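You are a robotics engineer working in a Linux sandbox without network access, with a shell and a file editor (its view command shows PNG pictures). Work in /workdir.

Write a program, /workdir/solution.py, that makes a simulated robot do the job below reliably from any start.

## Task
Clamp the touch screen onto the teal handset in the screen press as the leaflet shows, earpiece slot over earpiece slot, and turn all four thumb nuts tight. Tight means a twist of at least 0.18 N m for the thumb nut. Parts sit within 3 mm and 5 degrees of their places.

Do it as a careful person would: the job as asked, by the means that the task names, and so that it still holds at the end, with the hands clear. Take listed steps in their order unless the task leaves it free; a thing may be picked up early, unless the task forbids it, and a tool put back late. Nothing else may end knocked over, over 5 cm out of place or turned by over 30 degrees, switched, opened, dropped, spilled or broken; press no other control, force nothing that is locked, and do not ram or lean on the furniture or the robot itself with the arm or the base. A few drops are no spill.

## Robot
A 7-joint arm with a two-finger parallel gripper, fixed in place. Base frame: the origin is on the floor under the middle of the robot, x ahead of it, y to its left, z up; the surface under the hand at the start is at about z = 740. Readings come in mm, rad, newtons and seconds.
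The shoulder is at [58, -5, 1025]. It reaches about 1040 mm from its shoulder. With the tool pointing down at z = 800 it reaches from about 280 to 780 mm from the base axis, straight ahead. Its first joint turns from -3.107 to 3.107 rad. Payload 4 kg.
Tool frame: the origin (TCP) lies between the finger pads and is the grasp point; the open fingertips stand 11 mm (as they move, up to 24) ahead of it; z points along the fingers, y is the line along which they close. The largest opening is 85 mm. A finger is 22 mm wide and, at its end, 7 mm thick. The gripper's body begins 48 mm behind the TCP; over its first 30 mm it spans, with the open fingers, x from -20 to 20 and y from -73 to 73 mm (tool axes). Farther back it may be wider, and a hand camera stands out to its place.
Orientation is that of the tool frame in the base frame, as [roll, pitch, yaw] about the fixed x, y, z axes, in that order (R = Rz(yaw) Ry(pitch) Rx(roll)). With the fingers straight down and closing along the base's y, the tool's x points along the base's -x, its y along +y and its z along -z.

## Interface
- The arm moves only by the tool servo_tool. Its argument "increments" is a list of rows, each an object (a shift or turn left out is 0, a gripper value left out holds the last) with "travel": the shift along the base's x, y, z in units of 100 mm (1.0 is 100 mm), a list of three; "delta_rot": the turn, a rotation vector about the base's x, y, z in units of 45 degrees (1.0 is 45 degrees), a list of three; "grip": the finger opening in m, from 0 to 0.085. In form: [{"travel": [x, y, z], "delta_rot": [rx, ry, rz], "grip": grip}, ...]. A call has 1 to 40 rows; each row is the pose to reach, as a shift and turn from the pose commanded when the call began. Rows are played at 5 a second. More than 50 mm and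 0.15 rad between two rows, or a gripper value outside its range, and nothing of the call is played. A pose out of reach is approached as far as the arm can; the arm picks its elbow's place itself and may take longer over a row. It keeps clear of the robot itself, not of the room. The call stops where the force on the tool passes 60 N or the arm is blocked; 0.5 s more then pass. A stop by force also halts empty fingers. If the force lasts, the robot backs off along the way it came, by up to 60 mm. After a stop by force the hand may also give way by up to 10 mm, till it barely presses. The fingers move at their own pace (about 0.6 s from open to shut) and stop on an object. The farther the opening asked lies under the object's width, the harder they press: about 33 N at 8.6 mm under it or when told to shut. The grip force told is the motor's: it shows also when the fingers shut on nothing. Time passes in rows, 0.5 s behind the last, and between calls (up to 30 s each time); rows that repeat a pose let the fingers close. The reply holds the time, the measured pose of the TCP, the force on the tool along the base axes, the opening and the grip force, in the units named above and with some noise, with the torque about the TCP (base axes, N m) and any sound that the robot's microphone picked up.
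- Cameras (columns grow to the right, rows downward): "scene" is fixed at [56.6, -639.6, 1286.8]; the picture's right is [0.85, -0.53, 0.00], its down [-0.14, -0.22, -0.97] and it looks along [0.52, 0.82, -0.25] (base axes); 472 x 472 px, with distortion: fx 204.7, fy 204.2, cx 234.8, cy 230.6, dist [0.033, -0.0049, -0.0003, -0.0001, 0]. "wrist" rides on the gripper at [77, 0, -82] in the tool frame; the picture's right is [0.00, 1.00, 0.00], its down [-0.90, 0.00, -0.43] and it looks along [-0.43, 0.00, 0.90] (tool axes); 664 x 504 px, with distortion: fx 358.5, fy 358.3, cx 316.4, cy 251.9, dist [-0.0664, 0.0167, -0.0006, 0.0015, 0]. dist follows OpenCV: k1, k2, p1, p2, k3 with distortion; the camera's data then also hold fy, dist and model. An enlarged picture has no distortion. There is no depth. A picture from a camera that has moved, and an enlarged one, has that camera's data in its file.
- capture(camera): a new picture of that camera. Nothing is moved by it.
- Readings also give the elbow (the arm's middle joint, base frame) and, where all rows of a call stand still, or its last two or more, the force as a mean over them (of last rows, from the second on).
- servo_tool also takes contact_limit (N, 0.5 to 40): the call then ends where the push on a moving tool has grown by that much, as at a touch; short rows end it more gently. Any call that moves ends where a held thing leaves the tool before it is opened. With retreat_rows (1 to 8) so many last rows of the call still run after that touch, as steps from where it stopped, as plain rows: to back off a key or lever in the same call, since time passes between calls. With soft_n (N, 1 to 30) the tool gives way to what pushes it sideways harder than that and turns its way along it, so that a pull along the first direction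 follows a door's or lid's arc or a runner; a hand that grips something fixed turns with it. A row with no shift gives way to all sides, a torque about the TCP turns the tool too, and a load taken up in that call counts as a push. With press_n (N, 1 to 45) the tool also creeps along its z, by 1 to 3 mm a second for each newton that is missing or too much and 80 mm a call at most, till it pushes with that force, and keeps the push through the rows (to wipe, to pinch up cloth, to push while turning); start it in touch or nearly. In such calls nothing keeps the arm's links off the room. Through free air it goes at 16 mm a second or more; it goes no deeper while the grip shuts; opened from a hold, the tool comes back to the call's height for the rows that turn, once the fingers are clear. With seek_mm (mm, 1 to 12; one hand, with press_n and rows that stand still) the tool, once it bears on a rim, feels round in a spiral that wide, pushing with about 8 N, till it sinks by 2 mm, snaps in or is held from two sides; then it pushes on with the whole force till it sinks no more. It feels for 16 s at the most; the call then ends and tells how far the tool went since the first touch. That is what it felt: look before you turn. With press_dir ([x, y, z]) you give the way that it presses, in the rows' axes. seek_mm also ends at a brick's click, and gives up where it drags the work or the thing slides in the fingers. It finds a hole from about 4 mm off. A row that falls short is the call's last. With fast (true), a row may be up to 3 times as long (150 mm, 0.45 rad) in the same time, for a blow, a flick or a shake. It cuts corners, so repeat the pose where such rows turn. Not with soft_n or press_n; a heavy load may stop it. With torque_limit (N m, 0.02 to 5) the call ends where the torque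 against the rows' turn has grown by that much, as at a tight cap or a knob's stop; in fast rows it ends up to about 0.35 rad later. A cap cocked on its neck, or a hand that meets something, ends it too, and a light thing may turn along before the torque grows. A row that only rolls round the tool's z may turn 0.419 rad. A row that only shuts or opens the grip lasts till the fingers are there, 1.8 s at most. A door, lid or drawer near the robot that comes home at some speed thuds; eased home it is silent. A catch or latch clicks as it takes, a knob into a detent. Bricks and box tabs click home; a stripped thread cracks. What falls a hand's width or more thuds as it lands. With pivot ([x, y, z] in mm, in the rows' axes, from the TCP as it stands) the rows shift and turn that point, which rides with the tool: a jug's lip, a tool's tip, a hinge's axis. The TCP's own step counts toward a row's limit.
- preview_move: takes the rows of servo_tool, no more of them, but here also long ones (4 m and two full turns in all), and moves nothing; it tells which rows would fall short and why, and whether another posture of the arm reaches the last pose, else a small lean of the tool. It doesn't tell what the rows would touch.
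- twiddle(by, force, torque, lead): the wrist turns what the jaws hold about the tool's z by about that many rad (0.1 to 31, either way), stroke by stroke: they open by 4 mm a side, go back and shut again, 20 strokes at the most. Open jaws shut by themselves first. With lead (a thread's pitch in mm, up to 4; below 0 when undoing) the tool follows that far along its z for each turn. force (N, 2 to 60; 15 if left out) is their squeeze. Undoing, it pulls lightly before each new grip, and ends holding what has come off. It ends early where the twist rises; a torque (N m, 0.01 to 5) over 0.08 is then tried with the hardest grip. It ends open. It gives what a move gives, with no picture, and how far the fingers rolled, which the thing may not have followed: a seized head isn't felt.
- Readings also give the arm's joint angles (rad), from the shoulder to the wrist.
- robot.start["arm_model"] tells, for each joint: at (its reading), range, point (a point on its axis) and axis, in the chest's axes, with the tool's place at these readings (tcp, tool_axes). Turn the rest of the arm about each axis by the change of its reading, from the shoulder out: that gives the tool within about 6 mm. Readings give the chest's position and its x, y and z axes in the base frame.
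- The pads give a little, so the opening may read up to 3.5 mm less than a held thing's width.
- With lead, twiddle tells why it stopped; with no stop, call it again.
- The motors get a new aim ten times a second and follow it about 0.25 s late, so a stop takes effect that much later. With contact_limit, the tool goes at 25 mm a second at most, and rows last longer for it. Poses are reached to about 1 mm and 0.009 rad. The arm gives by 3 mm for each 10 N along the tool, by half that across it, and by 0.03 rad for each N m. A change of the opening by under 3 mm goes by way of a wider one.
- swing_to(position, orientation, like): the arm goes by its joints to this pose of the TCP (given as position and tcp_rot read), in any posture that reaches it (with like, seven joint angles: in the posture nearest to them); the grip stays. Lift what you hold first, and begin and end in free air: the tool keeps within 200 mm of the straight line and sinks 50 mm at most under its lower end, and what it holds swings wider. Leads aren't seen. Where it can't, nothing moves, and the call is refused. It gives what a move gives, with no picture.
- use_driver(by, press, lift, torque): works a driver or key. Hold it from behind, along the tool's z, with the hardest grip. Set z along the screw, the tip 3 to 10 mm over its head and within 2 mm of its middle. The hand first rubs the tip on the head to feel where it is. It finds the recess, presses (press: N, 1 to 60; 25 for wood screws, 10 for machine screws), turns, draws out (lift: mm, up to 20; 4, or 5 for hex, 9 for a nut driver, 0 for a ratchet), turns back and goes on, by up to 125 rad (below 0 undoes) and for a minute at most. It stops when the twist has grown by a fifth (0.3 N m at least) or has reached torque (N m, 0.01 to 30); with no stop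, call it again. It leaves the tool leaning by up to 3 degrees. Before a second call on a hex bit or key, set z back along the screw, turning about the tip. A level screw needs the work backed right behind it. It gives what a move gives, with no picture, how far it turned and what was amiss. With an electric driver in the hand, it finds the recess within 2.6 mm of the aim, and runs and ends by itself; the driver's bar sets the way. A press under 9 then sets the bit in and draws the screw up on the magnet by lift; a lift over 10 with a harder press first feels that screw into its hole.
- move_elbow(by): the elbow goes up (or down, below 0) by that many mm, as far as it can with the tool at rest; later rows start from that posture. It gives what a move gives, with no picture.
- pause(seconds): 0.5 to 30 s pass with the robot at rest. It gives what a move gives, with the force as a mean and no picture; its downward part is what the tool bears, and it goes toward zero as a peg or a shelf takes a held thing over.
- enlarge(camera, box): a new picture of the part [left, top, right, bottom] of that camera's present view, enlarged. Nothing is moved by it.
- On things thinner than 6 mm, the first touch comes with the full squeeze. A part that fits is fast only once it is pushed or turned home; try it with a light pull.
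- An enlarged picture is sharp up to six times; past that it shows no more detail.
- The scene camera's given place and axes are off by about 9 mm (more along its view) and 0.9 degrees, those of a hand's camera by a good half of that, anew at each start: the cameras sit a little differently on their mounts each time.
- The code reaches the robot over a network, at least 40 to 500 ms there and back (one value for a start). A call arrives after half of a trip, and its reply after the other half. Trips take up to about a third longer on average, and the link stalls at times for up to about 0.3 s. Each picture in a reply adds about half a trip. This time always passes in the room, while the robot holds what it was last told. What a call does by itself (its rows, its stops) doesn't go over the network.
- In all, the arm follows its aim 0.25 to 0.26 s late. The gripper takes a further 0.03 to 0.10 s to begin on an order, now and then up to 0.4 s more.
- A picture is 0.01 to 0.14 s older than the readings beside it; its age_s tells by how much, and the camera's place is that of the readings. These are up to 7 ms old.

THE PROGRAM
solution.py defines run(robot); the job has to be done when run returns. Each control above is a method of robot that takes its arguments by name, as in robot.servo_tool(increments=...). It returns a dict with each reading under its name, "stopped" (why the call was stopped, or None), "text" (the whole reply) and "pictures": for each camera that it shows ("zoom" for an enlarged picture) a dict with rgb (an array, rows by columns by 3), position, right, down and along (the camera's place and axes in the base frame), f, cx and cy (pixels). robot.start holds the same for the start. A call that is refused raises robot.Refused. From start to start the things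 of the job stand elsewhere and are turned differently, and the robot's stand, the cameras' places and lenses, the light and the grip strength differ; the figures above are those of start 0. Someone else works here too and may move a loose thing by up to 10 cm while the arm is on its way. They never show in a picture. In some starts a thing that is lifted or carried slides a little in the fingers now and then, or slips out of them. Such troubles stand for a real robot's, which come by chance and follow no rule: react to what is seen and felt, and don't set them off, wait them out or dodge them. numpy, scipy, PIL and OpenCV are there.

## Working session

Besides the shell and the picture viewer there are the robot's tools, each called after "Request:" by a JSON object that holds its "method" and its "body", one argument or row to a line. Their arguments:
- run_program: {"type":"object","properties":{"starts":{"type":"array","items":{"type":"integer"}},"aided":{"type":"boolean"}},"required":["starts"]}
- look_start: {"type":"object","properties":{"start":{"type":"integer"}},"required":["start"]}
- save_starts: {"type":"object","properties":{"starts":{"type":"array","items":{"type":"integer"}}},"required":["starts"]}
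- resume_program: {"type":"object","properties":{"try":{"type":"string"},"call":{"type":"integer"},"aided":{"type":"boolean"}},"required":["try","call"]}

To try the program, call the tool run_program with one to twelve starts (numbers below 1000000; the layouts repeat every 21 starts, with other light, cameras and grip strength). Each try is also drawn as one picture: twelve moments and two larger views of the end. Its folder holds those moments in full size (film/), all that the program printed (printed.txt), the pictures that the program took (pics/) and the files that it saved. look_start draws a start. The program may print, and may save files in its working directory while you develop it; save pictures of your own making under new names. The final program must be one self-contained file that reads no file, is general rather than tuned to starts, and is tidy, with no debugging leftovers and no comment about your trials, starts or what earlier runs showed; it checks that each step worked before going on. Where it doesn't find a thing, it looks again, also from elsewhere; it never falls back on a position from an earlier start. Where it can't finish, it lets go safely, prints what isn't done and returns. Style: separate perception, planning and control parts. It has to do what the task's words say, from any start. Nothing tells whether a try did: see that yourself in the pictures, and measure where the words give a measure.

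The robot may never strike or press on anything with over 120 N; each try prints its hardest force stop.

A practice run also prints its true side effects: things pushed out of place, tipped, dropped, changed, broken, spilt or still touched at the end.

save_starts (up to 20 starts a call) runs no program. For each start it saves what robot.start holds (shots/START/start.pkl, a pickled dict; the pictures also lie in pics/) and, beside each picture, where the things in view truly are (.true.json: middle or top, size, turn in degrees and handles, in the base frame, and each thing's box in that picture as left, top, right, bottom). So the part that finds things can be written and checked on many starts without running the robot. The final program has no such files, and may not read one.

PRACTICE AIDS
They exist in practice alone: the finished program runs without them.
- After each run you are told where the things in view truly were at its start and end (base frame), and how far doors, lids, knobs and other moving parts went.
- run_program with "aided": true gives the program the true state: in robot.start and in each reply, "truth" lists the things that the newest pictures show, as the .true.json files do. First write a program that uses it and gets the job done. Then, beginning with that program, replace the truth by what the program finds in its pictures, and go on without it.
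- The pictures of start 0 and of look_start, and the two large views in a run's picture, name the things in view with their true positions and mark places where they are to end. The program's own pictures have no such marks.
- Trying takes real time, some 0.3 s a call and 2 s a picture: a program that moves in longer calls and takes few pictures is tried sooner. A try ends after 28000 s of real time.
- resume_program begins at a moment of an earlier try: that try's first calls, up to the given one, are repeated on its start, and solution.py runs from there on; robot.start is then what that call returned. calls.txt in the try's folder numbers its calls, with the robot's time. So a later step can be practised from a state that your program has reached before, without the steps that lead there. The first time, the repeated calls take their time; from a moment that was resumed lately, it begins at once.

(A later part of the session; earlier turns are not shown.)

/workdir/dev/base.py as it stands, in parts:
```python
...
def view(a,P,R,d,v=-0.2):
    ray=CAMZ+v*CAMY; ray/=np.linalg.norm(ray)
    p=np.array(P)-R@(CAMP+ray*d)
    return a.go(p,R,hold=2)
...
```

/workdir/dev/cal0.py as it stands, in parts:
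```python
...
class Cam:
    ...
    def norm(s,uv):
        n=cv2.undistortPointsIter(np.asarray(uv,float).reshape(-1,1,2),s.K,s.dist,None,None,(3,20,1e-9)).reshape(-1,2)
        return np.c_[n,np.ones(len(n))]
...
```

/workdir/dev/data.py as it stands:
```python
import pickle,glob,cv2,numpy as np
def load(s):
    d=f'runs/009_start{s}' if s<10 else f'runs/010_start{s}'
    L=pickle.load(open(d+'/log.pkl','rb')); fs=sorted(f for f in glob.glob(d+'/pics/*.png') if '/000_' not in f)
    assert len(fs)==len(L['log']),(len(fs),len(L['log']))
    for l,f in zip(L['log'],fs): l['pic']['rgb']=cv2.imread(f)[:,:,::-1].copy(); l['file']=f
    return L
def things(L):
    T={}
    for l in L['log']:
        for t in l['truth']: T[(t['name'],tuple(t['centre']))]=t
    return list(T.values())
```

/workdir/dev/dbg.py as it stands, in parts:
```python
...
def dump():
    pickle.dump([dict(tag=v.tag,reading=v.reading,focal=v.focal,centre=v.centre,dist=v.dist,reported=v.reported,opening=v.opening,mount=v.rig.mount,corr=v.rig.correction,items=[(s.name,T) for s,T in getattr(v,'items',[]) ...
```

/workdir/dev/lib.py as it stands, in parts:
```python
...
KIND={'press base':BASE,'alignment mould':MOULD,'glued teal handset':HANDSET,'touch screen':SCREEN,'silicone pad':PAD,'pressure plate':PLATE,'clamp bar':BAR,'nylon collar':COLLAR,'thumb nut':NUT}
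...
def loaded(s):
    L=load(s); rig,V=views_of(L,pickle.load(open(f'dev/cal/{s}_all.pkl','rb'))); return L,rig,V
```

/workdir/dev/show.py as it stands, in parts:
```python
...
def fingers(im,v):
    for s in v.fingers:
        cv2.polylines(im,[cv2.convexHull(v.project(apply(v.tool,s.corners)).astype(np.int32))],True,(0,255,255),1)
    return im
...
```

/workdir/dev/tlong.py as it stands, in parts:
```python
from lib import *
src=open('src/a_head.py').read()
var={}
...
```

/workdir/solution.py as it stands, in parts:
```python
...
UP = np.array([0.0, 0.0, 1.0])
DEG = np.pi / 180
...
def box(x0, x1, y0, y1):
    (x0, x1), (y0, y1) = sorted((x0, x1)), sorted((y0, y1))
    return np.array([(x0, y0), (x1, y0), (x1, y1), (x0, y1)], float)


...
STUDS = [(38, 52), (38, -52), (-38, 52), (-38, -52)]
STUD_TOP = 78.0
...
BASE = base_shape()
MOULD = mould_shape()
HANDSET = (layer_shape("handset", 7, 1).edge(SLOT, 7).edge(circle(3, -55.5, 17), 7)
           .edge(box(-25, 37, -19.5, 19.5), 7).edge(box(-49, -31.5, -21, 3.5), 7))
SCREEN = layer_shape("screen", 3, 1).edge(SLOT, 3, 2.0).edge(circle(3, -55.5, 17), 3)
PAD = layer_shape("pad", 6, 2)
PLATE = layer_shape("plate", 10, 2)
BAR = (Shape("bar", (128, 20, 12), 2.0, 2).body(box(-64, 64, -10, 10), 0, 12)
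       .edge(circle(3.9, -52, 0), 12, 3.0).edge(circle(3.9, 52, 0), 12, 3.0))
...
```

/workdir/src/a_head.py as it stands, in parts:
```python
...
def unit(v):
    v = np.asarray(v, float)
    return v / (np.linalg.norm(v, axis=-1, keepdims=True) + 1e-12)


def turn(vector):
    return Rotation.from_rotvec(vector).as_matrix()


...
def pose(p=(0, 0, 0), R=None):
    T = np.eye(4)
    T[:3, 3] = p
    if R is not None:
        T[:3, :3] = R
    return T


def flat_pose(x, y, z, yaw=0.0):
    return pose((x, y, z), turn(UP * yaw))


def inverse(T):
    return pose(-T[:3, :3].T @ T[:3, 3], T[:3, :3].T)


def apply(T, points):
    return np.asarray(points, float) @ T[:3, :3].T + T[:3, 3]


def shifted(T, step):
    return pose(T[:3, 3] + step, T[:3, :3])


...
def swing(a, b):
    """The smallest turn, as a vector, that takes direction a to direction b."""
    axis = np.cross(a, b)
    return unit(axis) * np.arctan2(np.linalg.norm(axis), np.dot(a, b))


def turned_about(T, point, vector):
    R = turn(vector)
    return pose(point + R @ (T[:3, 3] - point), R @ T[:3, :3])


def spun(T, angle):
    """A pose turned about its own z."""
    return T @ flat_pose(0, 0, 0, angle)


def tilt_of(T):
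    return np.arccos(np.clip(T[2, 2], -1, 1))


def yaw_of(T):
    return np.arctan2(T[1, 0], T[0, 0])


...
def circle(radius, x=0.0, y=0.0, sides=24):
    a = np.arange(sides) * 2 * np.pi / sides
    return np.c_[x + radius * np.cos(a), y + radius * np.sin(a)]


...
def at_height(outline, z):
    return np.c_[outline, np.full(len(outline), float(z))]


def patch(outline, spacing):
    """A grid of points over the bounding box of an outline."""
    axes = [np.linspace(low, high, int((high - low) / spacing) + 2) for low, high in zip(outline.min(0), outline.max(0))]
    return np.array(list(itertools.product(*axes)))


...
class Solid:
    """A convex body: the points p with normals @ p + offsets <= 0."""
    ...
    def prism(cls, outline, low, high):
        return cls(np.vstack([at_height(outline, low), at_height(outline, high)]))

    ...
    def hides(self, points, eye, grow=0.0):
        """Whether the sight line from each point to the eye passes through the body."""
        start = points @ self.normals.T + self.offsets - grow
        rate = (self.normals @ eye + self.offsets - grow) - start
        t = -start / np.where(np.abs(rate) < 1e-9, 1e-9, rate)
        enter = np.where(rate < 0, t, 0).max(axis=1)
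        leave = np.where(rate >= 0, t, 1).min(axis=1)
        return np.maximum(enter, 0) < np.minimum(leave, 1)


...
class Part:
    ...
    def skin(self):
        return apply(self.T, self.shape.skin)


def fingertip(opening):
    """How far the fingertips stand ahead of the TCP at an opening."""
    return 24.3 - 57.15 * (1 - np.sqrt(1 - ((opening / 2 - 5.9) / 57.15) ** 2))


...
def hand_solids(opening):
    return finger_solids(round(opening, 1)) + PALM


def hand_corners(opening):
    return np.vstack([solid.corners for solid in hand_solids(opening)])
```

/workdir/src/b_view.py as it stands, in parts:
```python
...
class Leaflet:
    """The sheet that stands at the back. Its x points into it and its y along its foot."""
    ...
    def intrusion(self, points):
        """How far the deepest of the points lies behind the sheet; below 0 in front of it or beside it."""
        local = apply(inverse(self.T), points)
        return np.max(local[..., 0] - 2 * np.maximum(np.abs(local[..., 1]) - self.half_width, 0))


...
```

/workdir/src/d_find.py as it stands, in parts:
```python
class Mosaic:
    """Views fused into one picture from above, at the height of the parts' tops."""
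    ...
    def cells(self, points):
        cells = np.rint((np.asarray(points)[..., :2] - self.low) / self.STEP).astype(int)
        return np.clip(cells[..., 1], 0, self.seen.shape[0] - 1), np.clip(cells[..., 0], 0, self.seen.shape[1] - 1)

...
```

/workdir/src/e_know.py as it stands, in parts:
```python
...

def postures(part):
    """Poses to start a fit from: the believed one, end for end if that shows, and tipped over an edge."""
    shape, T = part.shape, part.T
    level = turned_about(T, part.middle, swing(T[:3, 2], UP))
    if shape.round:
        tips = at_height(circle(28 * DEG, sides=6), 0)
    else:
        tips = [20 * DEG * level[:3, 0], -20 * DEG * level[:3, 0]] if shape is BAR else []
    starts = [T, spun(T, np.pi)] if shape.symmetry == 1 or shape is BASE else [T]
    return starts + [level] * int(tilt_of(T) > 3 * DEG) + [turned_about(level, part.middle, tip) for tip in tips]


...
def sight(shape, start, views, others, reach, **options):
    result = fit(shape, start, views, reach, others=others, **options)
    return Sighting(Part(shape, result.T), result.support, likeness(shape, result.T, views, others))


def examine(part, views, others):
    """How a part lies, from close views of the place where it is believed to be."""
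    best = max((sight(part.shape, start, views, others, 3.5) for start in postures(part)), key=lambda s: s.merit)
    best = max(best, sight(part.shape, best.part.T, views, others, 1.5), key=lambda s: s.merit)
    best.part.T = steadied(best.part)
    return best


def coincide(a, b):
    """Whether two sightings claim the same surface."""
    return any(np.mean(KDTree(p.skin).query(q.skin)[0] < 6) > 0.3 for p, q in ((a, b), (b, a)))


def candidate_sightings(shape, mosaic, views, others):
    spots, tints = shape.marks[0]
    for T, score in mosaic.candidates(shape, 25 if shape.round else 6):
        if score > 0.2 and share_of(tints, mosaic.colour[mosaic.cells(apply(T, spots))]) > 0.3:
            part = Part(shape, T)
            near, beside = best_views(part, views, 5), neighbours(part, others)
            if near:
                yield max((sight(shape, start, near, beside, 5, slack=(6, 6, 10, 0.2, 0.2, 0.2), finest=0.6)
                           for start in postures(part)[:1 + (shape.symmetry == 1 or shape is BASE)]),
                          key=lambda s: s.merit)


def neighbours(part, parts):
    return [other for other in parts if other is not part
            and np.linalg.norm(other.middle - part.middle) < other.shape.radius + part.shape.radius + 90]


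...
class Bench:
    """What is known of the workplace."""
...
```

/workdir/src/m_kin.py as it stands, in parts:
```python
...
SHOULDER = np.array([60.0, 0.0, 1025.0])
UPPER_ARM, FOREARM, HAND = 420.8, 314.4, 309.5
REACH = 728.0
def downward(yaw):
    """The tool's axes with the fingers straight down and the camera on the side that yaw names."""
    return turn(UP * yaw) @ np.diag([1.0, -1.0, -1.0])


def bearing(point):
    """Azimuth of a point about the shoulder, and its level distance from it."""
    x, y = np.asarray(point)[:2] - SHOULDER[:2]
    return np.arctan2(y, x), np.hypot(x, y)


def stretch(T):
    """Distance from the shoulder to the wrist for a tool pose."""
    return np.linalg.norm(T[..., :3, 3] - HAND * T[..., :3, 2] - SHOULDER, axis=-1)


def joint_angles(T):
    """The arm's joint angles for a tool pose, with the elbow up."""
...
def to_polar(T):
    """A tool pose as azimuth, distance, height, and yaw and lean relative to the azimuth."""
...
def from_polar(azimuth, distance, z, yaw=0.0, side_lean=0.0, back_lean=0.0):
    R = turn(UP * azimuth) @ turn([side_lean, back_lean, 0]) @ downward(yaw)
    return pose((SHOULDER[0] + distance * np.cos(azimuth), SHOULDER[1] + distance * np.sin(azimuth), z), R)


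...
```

```bash
cd /workdir && python3 - <<'E'
s=open('src/m_kin.py').read()
s+='''

def strain(T, reach=REACH):
    """How awkward a tool pose is for the arm; infinite where it can't be held."""
    length = stretch(T)
    if length > reach:
        return np.inf
    q, yaw = joint_angles(T), to_polar(T)[3]
    if q[3] > 2.4 or abs(q[4]) > 1.7 or not 0.35 < q[5] < 1.9 or max(abs(q[6]), abs(yaw), 1.5 * abs(q[6] - yaw)) > 2.8:
        return np.inf
    lean = np.arccos(np.clip(-T[2, 2], -1, 1))
    return (lean / 0.5) ** 2 + 0.3 * (q[6] / 2) ** 4 + max(length - 705, 0) / 50


def within_reach(T):
    """The pose, drawn in towards the shoulder if it is too far."""
    wrist = T[:3, 3] - HAND * T[:3, 2] - SHOULDER
    excess = np.hypot(*wrist[:2]) - np.sqrt(max(REACH ** 2 - wrist[2] ** 2, 0))
    return shifted(T, -max(excess, 0) * unit(wrist * (1, 1, 0)))


def path(a, b):
    """Poses that lead round the shoulder from one polar pose to another."""
    d = b - a
    length = abs(d[0]) * max(a[1], b[1]) + np.hypot(d[1], d[2])
    angle = abs(d[0] + d[3]) + np.hypot(d[4], d[5]) + abs(d[0]) * max(np.hypot(*a[4:]), np.hypot(*b[4:]))
    count = max(1, int(np.ceil(max(length / 40, angle / 0.13))))
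    return [from_polar(*(a + d * k / count)) for k in range(count + 1)]


def aloft(T, outline, bench):
    """The nearest pose at which the outline of the hand and its load clears the press and the leaflet."""
    T = shifted(T, UP * max(bench.table + STUD_TOP + 28 - apply(T, outline)[:, 2].min(), 0))
    excess = bench.intrusion(apply(T, outline)) + 15
    if excess > 0:
        T = shifted(T, -excess * unit(bench.leaflet.T[:3, 0] * (1, 1, 0)))
    return within_reach(T)


def viewpoints(point, mount, height, offsets):
    """Tool poses from which the camera faces a point; offsets move it outward and to the left."""
    azimuth, distance = bearing(point)
    R = from_polar(azimuth, distance, 0, back_lean=-np.clip((distance - 560) / 7, 0, 38) * DEG)[:3, :3]
    return [within_reach(shifted(facing(point, R, mount, height), turn(UP * azimuth) @ (*offset, 0)))
            for offset in offsets]


def facing(point, R, mount, height):
    """The tool pose with these axes and at this height that shows a point in the picture, clear of the fingers."""
    camera, ray = R @ mount[:3, 3], R @ (mount[:3, 2] - 0.2 * mount[:3, 1])
    return pose(point + ray * (height + camera[2] - point[2]) / ray[2] - camera, R)


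def survey_poses(mount, table):
    """Four rounds of views: over the table, out to its back, from nearer, and about one spot."""
    over = [from_polar(az * DEG, 530, table + 260, 100 * DEG) for az in (0, 21, 42, 63, 84, 103)]
    out = [from_polar(az * DEG, 650, table + 230, back_lean=-32 * DEG) for az in (92, 75, 58, 41, 24, 7, -10)]
    near = [from_polar(az * DEG, 500, table + 150, -100 * DEG) for az in (-20, 0, 20, 40, 60, 80)]
    spot = from_polar(40 * DEG, 520, table)[:3, 3]
    stances = ((-90, 0, 0), (-90, -25, 0), (-30, 20, -20), (30, -20, -20), (90, 25, 0), (120, 0, 0), (120, -20, 0), (0, 0, 0))
    about = [facing(spot, from_polar(40 * DEG, 520, 0, *np.radians(stance))[:3, :3], mount, table + 135)
             for stance in stances]
    return over, out, near, about
'''
open('src/m_kin.py','w').write(s)
E
cat > src/n_plan.py <<'E'


@dataclass
class Seat:
    """A part's place in the base's frame, and the height at which it meets what guides it there."""
    shape: Shape
    T: np.ndarray
    entry: float
    label: str


def leaflet_steps():
    """The seats in the order of the leaflet."""
    seats = [Seat(MOULD, pose(UP * 16), 24, "the mould on its pins")]
    seats += [Seat(shape, pose(UP * z), 44, f"the {shape.name} in the mould")
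              for shape, z in ((HANDSET, 24), (SCREEN, 31), (PAD, 34), (PLATE, 40))]
    seats += [Seat(BAR, flat_pose(x, 0, 50, np.pi / 2), STUD_TOP, f"clamp bar {k}") for k, x in ((1, 38), (2, -38))]
    return seats + [Seat(shape, flat_pose(x, y, z), STUD_TOP, f"{shape.name} {k}")
                    for shape, z in ((COLLAR, 62), (NUT, 71)) for k, (x, y) in enumerate(STUDS, 1)]


def equal_poses(shape, T):
    """The poses that look the same as this one."""
    count = 24 if shape.round else shape.symmetry
    return [spun(T, 2 * np.pi * k / count) for k in range(count)]


def hand_pose(shape, middle, underside, heading, pitch):
    """The tool pose that grips a part at a point, with the fingers closing level across the heading."""
    R = turn(UP * heading) @ turn([0, pitch, 0]) @ downward(0)
    anchor = np.array([7 * np.tanh(pitch / 0.35), 0, fingertip(shape.grip_width) - 4])
    slope = abs(np.sin(pitch))
    lowest = underside + shape.grip_height - (4 * slope if shape.size[2] < 8 else 0)
    height = lowest + slope * (11 - abs(anchor[0])) + 4 * np.cos(pitch)
    return pose(np.r_[middle[:2], height] - R @ anchor, R)


def touches(tool, opening, tops, margin):
    """Whether the hand, coming down to a pose, passes within a margin of things whose tops are these points."""
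    lowest = apply(tool, hand_corners(opening))[:, 2].min()
    tops = tops[(tops[:, 2] > lowest - margin) & (np.linalg.norm(tops[:, :2] - tool[:2, 3], axis=1) < 150)]
    local, below = apply(inverse(tool), tops), -1e5 * tool[2, :3]
    return len(tops) > 0 and any(solid.hides(local, below, margin).any() for solid in hand_solids(opening))


def crowding(tool, opening, tops, bench, least):
    """A cost for how closely the hand passes other things; infinite under the least margin."""
    corners = apply(tool, hand_corners(opening))
    if bench.intrusion(corners) > -6 or corners[:, 2].min() < bench.table - 8 or touches(tool, opening, tops, least):
        return np.inf
    return 0.8 * touches(tool, opening, tops, least + 2.5)


def release_height(shape, held, target):
    """How far over its target a part has to be let go for the fingertips to stay off what it is to lie on."""
    tip, y = fingertip(shape.grip_width), shape.grip_width / 2
    tips = apply(inverse(held), at_height(box(-11, 11, -y, y), tip))
    return max(0.4 - tips[:, 2].min(), 0.0)


def release_opening(shape):
    return shape.grip_width + 9


def placing_cost(shape, held, target, tops, bench):
    """The cost of setting a held part down at a target from above."""
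    tool = shifted(target @ inverse(held), UP * release_height(shape, held, target))
    cost = max(strain(tool), strain(shifted(tool, UP * (bench.table + STUD_TOP + 15 - target[2, 3]))))
    if np.isfinite(cost):
        cost += crowding(tool, release_opening(shape), tops[tops[:, 2] > target[2, 3] + 1], bench, 2.5)
    return cost


@dataclass
class Grasp:
    tool: np.ndarray
    opening: float
    held: np.ndarray  # the part in the tool frame, squared by the pads
    cost: float
    target: np.ndarray = None


PITCHES = np.radians([0, 6, -6, 11, -11, 16, -16, 21, -21, 27, -27, 33, -33, 39, -39, 46, -46, 53, -53, 60, -60])


def grasps(part, pitches, exact):
    """The grasps that the arm can reach. Exact ones leave the part as it lies; others may let the pads square it."""
    shape, T = part.shape, part.T
    on_side = tilt_of(T) > 60 * DEG
    headings = yaw_of(T) + np.linspace(0, 2 * np.pi, 24 if shape.round else 2, endpoint=False)
    skews = [0] if shape.round or exact else np.radians([0, 7, -7, 14, -14])
    offsets = [0] if shape.round else [0, 8, -8, 16, -16, 24, -24]
    for heading, skew, offset in itertools.product(headings, skews, offsets):
        across = turn(UP * (heading + skew))[:, 1]
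        roll = abs(across @ T[:3, 2])
        if (exact and (roll > 0.06 or tilt_of(T) > 7 * DEG)) or (shape.round and roll > 0.2):
            continue
        if shape.round:
            x = unit(np.cross(across, T[:3, 2]))
            squared = pose(T[:3, 3], np.c_[x, np.cross(T[:3, 2], x), T[:3, 2]])
        else:
            squared = turned_about(T, part.middle, swing(T[:3, 1], across * np.sign(across @ T[:3, 1])))
        middle = part.middle + offset * T[:3, 0]
        underside = middle[2] - (shape.radius if on_side else shape.size[2] / 2 * T[2, 2])
        width = (shape.grip_width + 22 * abs(np.sin(skew))) / np.cos(skew) + (0 if shape.round else roll * shape.size[2])
        for pitch in pitches:
            tool = hand_pose(shape, middle, underside, heading + skew, pitch)
            if stretch(tool) < REACH:
                cost = max(strain(tool), strain(shifted(tool, UP * 55)))
                cost += (offset / 20) ** 2 + (skew / 0.12) ** 2 + (5 * roll if shape.round else 0)
                if np.isfinite(cost):
                    for slack, extra in ((13, 0.0), (7, 0.7)):
                        yield Grasp(tool, width + slack, inverse(tool) @ squared, cost + extra)


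def plan_transfer(part, targets, bench, exact, pitches=PITCHES):
    """The best grasp of a part together with one of its targets; None if there is no way."""
    tops = np.vstack([other.skin for other in bench.parts + [part]])
    standing = np.vstack([np.zeros((0, 3))] + [other.skin for other in bench.parts if other is not part])
    best, known = None, {}
    for grasp in sorted(grasps(part, pitches, exact), key=lambda g: g.cost):
        if best is not None and grasp.cost >= best.cost:
            break
        key = grasp.held.round(2).tobytes()
        if key not in known:
            known[key] = best_target(part.shape, grasp.held, targets, standing, bench)
        cost, grasp.target = known[key]
        grasp.cost += cost
        if grasp.cost < (np.inf if best is None else best.cost):
            grasp.cost += crowding(grasp.tool, grasp.opening, tops, bench, 1.2)
            if grasp.cost < (np.inf if best is None else best.cost):
                best = grasp
    return best


def best_target(shape, held, targets, tops, bench):
    """The cheapest of the targets for a held part, after its cost."""
    best = (np.inf, None)
    for least, target in sorted(((strain(T @ inverse(held)), T) for T in targets), key=lambda pair: pair[0]):
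        if least >= best[0]:
            break
        best = min(best, (placing_cost(shape, held, target, tops, bench), target), key=lambda pair: pair[0])
    return best


def parking_places(shape, bench, count=24):
    """Level poses on plain, free parts of the table, within easy reach."""
    others = KDTree(np.vstack([part.skin[:, :2] for part in bench.parts]))
    half = shape.size[:2] / 2 + (14 if shape.round else np.array([8, 14]))
    footprint = at_height(patch(box(-half[0], half[0], -half[1], half[1]), 5), 0)
    places = []
    for azimuth, distance in itertools.product(np.arange(-20, 100, 2.5) * DEG, range(380, 661, 20)):
        for yaw in [0] if shape.round else np.radians([45, 90, 135]):
            T = flat_pose(*from_polar(azimuth, distance, 0)[:2, 3], bench.table, azimuth + yaw)
            points = apply(T, footprint)
            if bench.floor_plan.distance(points).max() < 0:
                room = others.query(points[:, :2], distance_upper_bound=30)[0].min()
                if room > 6:
                    colours = bench.mosaic.colour[bench.mosaic.cells(points)]
                    spread = np.ptp(np.percentile(colours, (2, 98), axis=0), axis=0).max() / (colours.mean() + 20)
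                    places.append((spread + 0.01 * max(30 - room, 0) + abs(distance - 540) / 2000, T))
    places = [T for _, T in sorted(places, key=lambda pair: pair[0])]
    if shape.round:
        return [T for place in places[:2] for T in equal_poses(shape, place)]
    return [spun(T, flip) for T in places[:count // 2] for flip in (0, np.pi)]


@dataclass
class Stroke:
    """How the hand turns a nut: its lean, and the headings (in the seat's frame) that it turns from and to."""
    pitch: float
    start: float
    end: float

    def tool(self, nut, heading):
        return nut @ hand_pose(NUT, np.zeros(3), 0, heading, self.pitch)


def plan_stroke(seat, bench):
    """The longest clockwise stroke at a seat with the least lean; None if the seat is out of reach."""
    headings = bearing(seat[:3, 3])[0] - yaw_of(seat) + np.linspace(2.05, -2.05, 83)
    for pitch in -np.radians([0, 6, 11, 16, 21, 27]):
        tools = [Stroke(pitch, 0, 0).tool(seat, heading) for heading in headings]
        free = [np.isfinite(strain(T, REACH - 10)) and bench.intrusion(apply(T, hand_corners(40))) < -6 for T in tools]
        run = max((list(group) for good, group in itertools.groupby(range(len(free)), free.__getitem__) if good),
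                  key=len, default=[0])
        if headings[run[0]] - headings[run[-1]] > 1.9:
            return Stroke(pitch, headings[run[0]], headings[run[-1]])
    return None
E
cat > dev/tplan.py <<'E'
from lib import *
SH={s.name:s for s in KIND.values()}
def bench_of(s):
    D=pickle.load(open(f'/tmp/bench{s}.pkl','rb')); M=Mosaic.__new__(Mosaic); M.__dict__=D['mos']; leaf=D['leaf']
    if leaf is None and s in (0,4): leaf=pickle.load(open(f'/tmp/bench{s+100}.pkl','rb'))['leaf']
    b=Bench(740.3,leaf and Leaflet(*leaf),M); P=[Part(SH[n],T) for n,T in D['parts']]
    b.base=[p for p in P if p.shape is BASE][0]; b.loose=[p for p in P if p.shape is not BASE]
    b.floor_plan=Solid.prism(np.vstack([p.corners[:,:2] for p in P]),0,2000); return b
def desc(g):
    p=to_polar(g.tool); return 'lean%.0f yaw%.0f op%.0f c%.1f'%(np.degrees(np.hypot(*p[4:])),np.degrees(p[3]),g.opening,g.cost)
if __name__=='__main__':
  for s in map(int,sys.argv[1:]):
    b=bench_of(s); out=[]; tmax=0
    for seat in leaflet_steps():
        part=[p for p in b.loose if p.shape is seat.shape][0]; S=b.base.T@seat.T; note=''
        for k in range(3):
            t=time.time()
            if seat.shape is NUT:
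                st=plan_stroke(S,b); g=plan_transfer(part,[spun(S,st.start)],b,True,[st.pitch])
                if k==0 and (st.pitch or st.start-st.end<4): note+='[stroke %.0f %.0f]'%(np.degrees(st.pitch),np.degrees(st.start-st.end))
            else: g=plan_transfer(part,equal_poses(seat.shape,S),b,True)
            if g is not None:
                if g.cost>1.0: note+=' '+desc(g)
                tmax=max(tmax,time.time()-t); break
            g=plan_transfer(part,parking_places(part.shape,b),b,False); tmax=max(tmax,time.time()-t)
            if g is None: note+=' NO WAY'; break
            note+=' park(t%.0f %s)'%(tilt_of(part.T)/DEG,desc(g)); part.T=g.target
        b.loose.remove(part); b.built.append(Part(seat.shape,seat.T))
        if note: out.append(seat.shape.name+note)
    print(s,'tmax %.1f'%tmax,' | '.join(out),flush=True)
E
export OMP_NUM_THREADS=1; python3 dev/tplan.py 0 1 2 3 4 5 6 7 8 9 > /tmp/a.txt 2>&1 & python3 dev/tplan.py 10 11 12 13 14 15 16 17 18 19 > /tmp/b.txt 2>&1; wait; cat /tmp/a.txt /tmp/b.txt
```

```text
0 tmax 1.8 pad park(t5 lean33 yaw35 op75 c4.3) | plate lean21 yaw38 op71 c1.5 | bar park(t0 lean0 yaw-4 op36 c1.0) | bar park(t0 lean0 yaw-7 op36 c1.0) | collar park(t26 lean16 yaw60 op31 c0.6) | collar NO WAY
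1 tmax 2.6 pad park(t4 lean21 yaw54 op71 c1.7) | bar park(t0 lean0 yaw-11 op36 c1.0) | bar park(t0 lean0 yaw36 op36 c1.0)
2 tmax 2.1 bar park(t0 lean0 yaw46 op36 c1.1) | bar park(t0 lean0 yaw-45 op36 c1.1) | collar NO WAY | collar park(t30 lean0 yaw35 op31 c1.2) | nut park(t0 lean6 yaw5 op40 c0.1)
3 tmax 2.8 pad lean21 yaw62 op71 c1.6 | bar park(t0 lean0 yaw15 op36 c1.0) | bar park(t0 lean0 yaw-81 op36 c1.1) | collar NO WAY | nut park(t0 lean11 yaw-3 op40 c0.3)
4 tmax 1.9 mould park(t4 lean21 yaw-55 op57 c1.6) NO WAY | pad park(t1 lean46 yaw-123 op74 c6.6) lean39 yaw136 op71 c6.0 | plate lean16 yaw60 op71 c1.1 | bar park(t0 lean0 yaw-5 op36 c1.0) park(t0 lean0 yaw-38 op36 c1.0) | bar park(t19 lean11 yaw1 op37 c0.3) park(t0 lean0 yaw-38 op36 c1.0)
5 tmax 1.9 bar park(t0 lean6 yaw-64 op36 c1.3) | bar park(t0 lean0 yaw-1 op36 c1.0) | collar park(t25 lean16 yaw-102 op31 c0.7)
6 tmax 2.7 bar park(t0 lean0 yaw63 op36 c1.1) | bar park(t0 lean0 yaw-81 op36 c1.1) lean0 yaw46 op33 c1.0 | nut park(t0 lean6 yaw-9 op40 c0.1) | nut park(t33 lean21 yaw98 op40 c1.0)
7 tmax 2.0 pad lean21 yaw52 op71 c1.4 | bar park(t0 lean0 yaw8 op36 c1.0) lean27 yaw136 op33 c3.7 | bar park(t0 lean0 yaw3 op36 c1.0) lean27 yaw136 op33 c3.6
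8 tmax 2.2 pad lean27 yaw-116 op71 c2.6 | bar park(t0 lean0 yaw6 op36 c1.0) | bar park(t0 lean0 yaw17 op36 c1.0) | nut park(t0 lean16 yaw-5 op40 c0.7) | nut park(t23 lean11 yaw-58 op40 c0.5)
9 tmax 1.9 mould park(t5 lean33 yaw125 op58 c3.5) lean0 yaw-91 op57 c1.1 | pad park(t4 lean27 yaw59 op75 c3.3) park(t0 lean0 yaw-38 op74 c1.0) lean21 yaw135 op71 c1.3 | bar park(t21 lean0 yaw-63 op37 c0.0) | bar park(t0 lean0 yaw7 op36 c1.0) | nut park(t0 lean16 yaw14 op40 c0.6) | nut park(t34 lean6 yaw-69 op40 c2.0)
10 tmax 3.2 mould lean16 yaw18 op57 c1.1 | pad park(t0 lean33 yaw-115 op74 c4.3) lean21 yaw45 op71 c1.2 | bar park(t0 lean0 yaw57 op36 c1.1) | bar park(t0 lean0 yaw2 op36 c1.0) | nut park(t0 lean16 yaw-3 op40 c1.0) | nut park(t0 lean6 yaw-7 op40 c0.1)
11 tmax 3.1 mould park(t5 lean21 yaw-51 op58 c1.8) | bar park(t0 lean0 yaw-41 op36 c1.0) lean11 yaw-135 op33 c1.1 | bar park(t0 lean0 yaw45 op36 c1.1) | collar park(t0 lean0 yaw-4 op31 c0.0) | nut[stroke -6 172] | nut[stroke -6 132]
12 tmax 2.3 bar park(t3 lean0 yaw-47 op36 c1.1) park(t0 lean0 yaw38 op36 c1.0) | bar park(t0 lean0 yaw-23 op36 c1.0) | collar NO WAY | nut park(t33 lean11 yaw90 op40 c1.2) | nut park(t31 lean16 yaw-55 op40 c0.9)
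13 tmax 2.7 pad park(t0 lean39 yaw-128 op78 c8.7) | plate lean21 yaw63 op71 c1.5 | bar park(t0 lean0 yaw63 op36 c1.1) | bar park(t0 lean0 yaw29 op36 c1.0) lean11 yaw-134 op33 c1.1 | collar lean21 yaw30 op31 c1.3 | collar park(t0 lean0 yaw12 op31 c0.0) | nut[stroke -11 132] park(t31 lean16 yaw-56 op40 c0.8) | nut park(t32 lean6 yaw106 op40 c2.6)
14 tmax 2.3 pad lean33 yaw49 op71 c3.7 | bar park(t0 lean0 yaw71 op36 c1.1) park(t0 lean0 yaw38 op36 c1.0) | bar park(t0 lean0 yaw23 op36 c1.0) | collar park(t0 lean0 yaw10 op31 c0.1) | collar park(t0 lean0 yaw8 op31 c0.0) | nut[stroke -11 120] | nut[stroke -16 115] lean16 yaw-74 op40 c1.5 | nut park(t0 lean6 yaw-5 op40 c0.1)
15 tmax 2.8 bar park(t0 lean0 yaw61 op36 c1.1) | bar park(t4 lean0 yaw-67 op36 c1.1) | collar NO WAY | collar park(t25 lean0 yaw36 op31 c1.0) | nut park(t25 lean11 yaw-86 op40 c0.5) | nut park(t37 lean21 yaw-55 op40 c1.1)
16 tmax 3.6 pad lean21 yaw58 op71 c1.4 | bar park(t0 lean0 yaw59 op36 c1.1) lean16 yaw-134 op33 c1.8 | bar park(t0 lean0 yaw-0 op36 c1.0) | collar NO WAY | nut park(t0 lean6 yaw13 op40 c0.2)
17 tmax 2.5 mould park(t5 lean0 yaw13 op58 c0.1) | bar park(t3 lean0 yaw-40 op36 c1.2) park(t0 lean0 yaw38 op36 c1.0) park(t0 lean0 yaw38 op36 c1.0) | bar park(t2 lean0 yaw-7 op36 c1.0) | nut park(t0 lean6 yaw-7 op40 c0.1) | nut park(t10 lean6 yaw-77 op40 c0.2) | nut park(t31 lean6 yaw24 op40 c1.8)
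18 tmax 2.0 bar park(t0 lean6 yaw37 op36 c1.1) lean16 yaw-134 op33 c1.8 | bar park(t13 lean0 yaw-6 op36 c0.0) | nut park(t25 lean11 yaw102 op40 c0.5)
19 tmax 3.2 pad lean16 yaw61 op71 c1.1 | bar park(t10 lean6 yaw84 op35 c0.2) | bar park(t0 lean0 yaw-76 op36 c1.1) | collar park(t36 lean16 yaw-62 op31 c1.1) | nut park(t34 lean21 yaw91 op40 c0.8)
```

```bash
cd /workdir && python3 - <<'E'
s=open('src/a_head.py').read()
s=s.replace('''        t = -start / np.where(np.abs(rate) < 1e-9, 1e-9, rate)
''','''        rate[np.abs(rate) < 1e-9] = 1e-9
        t = -start / rate
''')
open('src/a_head.py','w').write(s)
s=open('src/e_know.py').read()
a=s.index('def postures'); b=s.index('@dataclass\nclass Sighting')
s=s[:a]+'''def either_way(shape, T):
    """The pose and, for a part whose ends differ, the same end for end."""
    return [T, spun(T, np.pi)] if shape.symmetry == 1 or shape is BASE else [T]


'''+s[b:]
a=s.index('def examine'); b=s.index('def coincide')
s=s[:a]+'''def surest(sightings):
    return max(sightings, key=lambda sighting: sighting.merit)


def examine(part, views, others):
    """How a part lies, from close views of its place: flat, unless a tipped pose explains them better."""
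    shape, T = part.shape, part.T
    top = UP * shape.size[2]
    level = turned_about(T, apply(T, top), swing(T[:3, 2], UP))
    rigid = (10, 10, 10, 0.002, 0.002 if shape.round else 0.1, 0.5)
    flat = surest(sight(shape, start, views, others, 3.5, slack=rigid) for start in either_way(shape, level))
    T = flat.part.T
    flat = surest([flat] + [sight(shape, shifted(T, UP * z), views, others, 1.5, slack=rigid) for z in (-2.5, 2.5)])
    if shape.round:
        tips = at_height(np.vstack([circle(18 * DEG, sides=4), circle(33 * DEG, sides=8)]), 0)
    else:
        tips = np.outer([20 * DEG, -20 * DEG], T[:3, 0]) if shape is BAR else []
    starts = [part.T, flat.part.T] + [turned_about(T, apply(T, top), tip) for tip in tips]
    tipped = surest(sight(shape, start, views, others, 2.5) for start in starts)
    tipped = surest([tipped, sight(shape, tipped.part.T, views, others, 1.5)])
    return tipped if tipped.merit > flat.merit + 0.025 else flat


'''+s[b:]
s=s.replace('''                yield max((sight(shape, start, near, beside, 5, slack=(6, 6, 10, 0.2, 0.2, 0.2), finest=0.6)
                           for start in postures(part)[:1 + (shape.symmetry == 1 or shape is BASE)]),
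                          key=lambda s: s.merit)''','''                yield surest(sight(shape, start, near, beside, 5, slack=(6, 6, 10, 0.2, 0.2, 0.2), finest=0.6)
                             for start in either_way(shape, T))''')
open('src/e_know.py','w').write(s)
s=open('src/n_plan.py').read()
s=s.replace("+ 1], bench, 2.5)","+ 1], bench, 4.0)")
open('src/n_plan.py','w').write(s)
E
cat > dev/texam.py <<'E'
from tplan import *
for s in map(int,sys.argv[1:]):
    L,rig,V=loaded(s); C=V[15:]; D=pickle.load(open(f'/tmp/bench{s}.pkl','rb')); TH=[t for t in things(L) if t['name'] in KIND]
    K=pickle.load(open(f'/tmp/know{s}.pkl','rb')); P=[Part(SH[n],T) for n,T in D['parts']]; E=[]; t0=time.time()
    for p in P:
        t=[t for t in TH if KIND[t['name']] is p.shape and np.linalg.norm(p.middle[:2]-t['centre'][:2])<8][0]
        vs=[v for v in C if v.thing['name']==t['name'] and v.thing['centre']==t['centre']]
        k=[o for o in K if o[1]==p.shape.name and np.linalg.norm(o[8][:2]-p.T[:2,3])<8][0]
        p.T=flat_pose(*k[8],yaw_of(p.T)+(0.3 if p.shape.round else 0))
        e=examine(p,vs,neighbours(p,P)); p.T=e.part.T; tl=tilt_of(p.T)/DEG
        if abs(tl-t['tilt'])>2 or e.support<0.52: print(s,p.shape.name,'sup %.2f lik %.2f tilt %.1f true %d'%(e.support,e.likeness,tl,t['tilt']),p.middle-t['centre'],flush=True)
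    D['parts']=[(p.shape.name,p.T) for p in P]; pickle.dump(D,open(f'/tmp/bench{s}.pkl','wb'))
print(time.time()-t0)
E
export OMP_NUM_THREADS=1; (python3 dev/texam.py 0 1 2 3 4 5 6 7 8 9; python3 dev/tplan.py 0 1 2 3 4 5 6 7 8 9) > /tmp/a.txt 2>&1 & (python3 dev/texam.py 10 11 12 13 14 15 16 17 18 19;python3 dev/tplan.py 10 11 12 13 14 15 16 17 18 19) > /tmp/b.txt 2>&1; wait; cat /tmp/a.txt /tmp/b.txt
```

```text
4 bar sup 0.52 lik 1.00 tilt 19.3 true 22 [-0.08 -0.18 -0.18]
6 bar sup 0.43 lik 1.00 tilt 0.1 true 0 [ 0.03 -0.71 -0.28]
8 mould sup 0.55 lik 1.00 tilt 2.4 true 5 [-0.73 -1.13 -8.5 ]
12.610086679458618
0 tmax 1.6 pad park(t0 lean39 yaw-138 op71 c4.4) | plate lean21 yaw38 op71 c1.5 | collar park(t26 lean6 yaw59 op31 c0.8)
1 tmax 0.5 pad lean27 yaw53 op71 c2.3
2 tmax 0.7 collar park(t30 lean0 yaw31 op31 c1.4) | nut park(t0 lean6 yaw20 op40 c0.1)
3 tmax 0.3 pad lean21 yaw61 op71 c1.8 | nut park(t0 lean11 yaw-3 op40 c0.3)
4 tmax 1.1 mould park(t4 lean21 yaw-55 op57 c1.6) | pad park(t1 lean46 yaw-123 op74 c6.6) | plate lean16 yaw60 op71 c1.1 | bar park(t19 lean11 yaw1 op37 c0.3)
5 tmax 0.5 collar park(t25 lean11 yaw-92 op31 c0.6)
6 tmax 0.6 nut park(t0 lean6 yaw6 op40 c0.1) | nut park(t33 lean21 yaw97 op40 c1.0)
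7 tmax 0.3 pad lean21 yaw51 op71 c1.6
8 tmax 0.4 pad lean27 yaw-116 op71 c2.6 | nut park(t0 lean16 yaw-7 op40 c0.7) | nut park(t24 lean11 yaw-61 op40 c0.4)
9 tmax 1.1 mould park(t5 lean33 yaw125 op58 c3.5) | pad park(t0 lean27 yaw59 op74 c3.3) | bar park(t21 lean0 yaw-63 op37 c0.0) | nut park(t0 lean16 yaw14 op40 c0.6) | nut park(t34 lean0 yaw122 op40 c2.0)
10 nut sup 0.44 lik 1.00 tilt 0.0 true 36 [-1.05  2.24 -6.83]
12 nut sup 0.44 lik 1.00 tilt 5.8 true 34 [-1.71  0.13 -5.77]
13 bar sup 0.48 lik 1.00 tilt 0.1 true 0 [-0.18 -0.02  1.21]
13 screen sup 0.55 lik 0.99 tilt 2.1 true 0 [ 0.42 -0.09  1.17]
15 bar sup 0.64 lik 1.00 tilt 2.1 true 0 [ 0.49 -0.24 -0.48]
18 nut sup 0.72 lik 1.00 tilt 2.1 true 0 [-0.33  0.49  1.11]
19 screen sup 0.58 lik 0.92 tilt 2.3 true 0 [-0.12  0.51  0.62]
19 collar sup 0.46 lik 0.83 tilt 0.0 true 36 [-0.09 -0.62 -6.68]
11.881414651870728
10 tmax 0.9 mould lean16 yaw18 op57 c1.1 | pad park(t0 lean33 yaw-115 op74 c4.3) | nut park(t0 lean16 yaw-3 op40 c1.0) | nut park(t0 lean6 yaw-7 op40 c0.1)
11 tmax 1.4 mould park(t5 lean21 yaw-51 op58 c1.8) | nut[stroke -6 172] | nut[stroke -6 132]
12 tmax 0.4 nut park(t31 lean16 yaw-59 op40 c0.7)
13 tmax 0.9 pad park(t0 lean39 yaw-128 op78 c8.7) | plate lean21 yaw63 op71 c1.5 | collar lean16 yaw-6 op31 c1.0 | nut[stroke -11 132] park(t31 lean16 yaw-56 op40 c0.8) | nut park(t32 lean6 yaw105 op40 c2.7)
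14 tmax 0.3 pad lean33 yaw49 op71 c3.7 | nut[stroke -11 120] | nut[stroke -16 115] lean16 yaw77 op40 c1.5 | nut park(t0 lean6 yaw-4 op40 c0.1)
15 tmax 0.7 collar park(t25 lean0 yaw36 op31 c1.0) | nut park(t25 lean11 yaw-89 op40 c0.6) | nut park(t37 lean21 yaw-46 op40 c1.2)
16 tmax 0.3 pad lean21 yaw58 op71 c1.7 | nut park(t0 lean6 yaw-2 op40 c0.2)
17 tmax 1.0 mould park(t5 lean0 yaw13 op58 c0.1) | bar park(t6 lean0 yaw-46 op34 c0.1) | bar park(t4 lean0 yaw-14 op34 c0.0) | nut park(t0 lean6 yaw8 op40 c0.1) | nut park(t31 lean6 yaw24 op40 c1.8)
18 tmax 0.8 bar park(t13 lean0 yaw-6 op36 c0.0) | nut park(t25 lean11 yaw100 op40 c0.4)
19 tmax 1.1 pad lean16 yaw61 op71 c1.1 | bar park(t10 lean6 yaw84 op35 c0.2) | nut park(t34 lean21 yaw88 op40 c0.8)
```

```bash
cd /workdir && python3 - <<'E'
s=open('src/e_know.py').read()
a=s.index('    starts = [part.T, flat.part.T]'); b=s.index('def coincide')
s=s[:a]+'''    tipped = surest(sight(shape, start, views, others, 2.5) for start in (part.T, flat.part.T))
    upward = unit(np.mean([view.camera[:3, 3] for view in views], axis=0) - T[:3, 3])
    for rise in (0, 6, -4, 11):
        if rise == 0 or max(flat.merit, tipped.merit) < (0.6 if shape.round else 0.5):
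            starts = [shifted(turned_about(T, apply(T, top), tip), rise * upward) for tip in tips]
            tipped = surest([tipped] + [sight(shape, start, views, others, 2.5) for start in starts])
    tipped = surest([tipped, sight(shape, tipped.part.T, views, others, 1.5)])
    slight = tipped.part.T[:3, 2] @ flat.part.T[:3, 2] > np.cos(3.2 * DEG)
    return tipped if tipped.merit > flat.merit + (0.08 if slight else 0.025) else flat


'''+s[b:]
open('src/e_know.py','w').write(s)
E
export OMP_NUM_THREADS=1; (python3 dev/texam.py 0 1 2 3 4 5 6 7 8 9) > /tmp/a.txt 2>&1 & (python3 dev/texam.py 10 11 12 13 14 15 16 17 18 19) > /tmp/b.txt 2>&1; wait; cat /tmp/a.txt /tmp/b.txt
```

```text
1 nut sup 0.65 lik 1.00 tilt 0.1 true 3 [-0.33 -0.83  0.89]
4 bar sup 0.52 lik 1.00 tilt 19.4 true 22 [-0.08 -0.18 -0.18]
6 bar sup 0.43 lik 1.00 tilt 0.1 true 0 [ 0.03 -0.71 -0.29]
8 mould sup 0.51 lik 1.00 tilt 1.0 true 5 [-0.6  -1.07 -8.89]
11.514929056167603
13 bar sup 0.48 lik 1.00 tilt 0.0 true 0 [-0.19 -0.01  1.2 ]
13 screen sup 0.52 lik 0.99 tilt 0.4 true 0 [ 0.4  -0.19  1.45]
12.143231630325317
```

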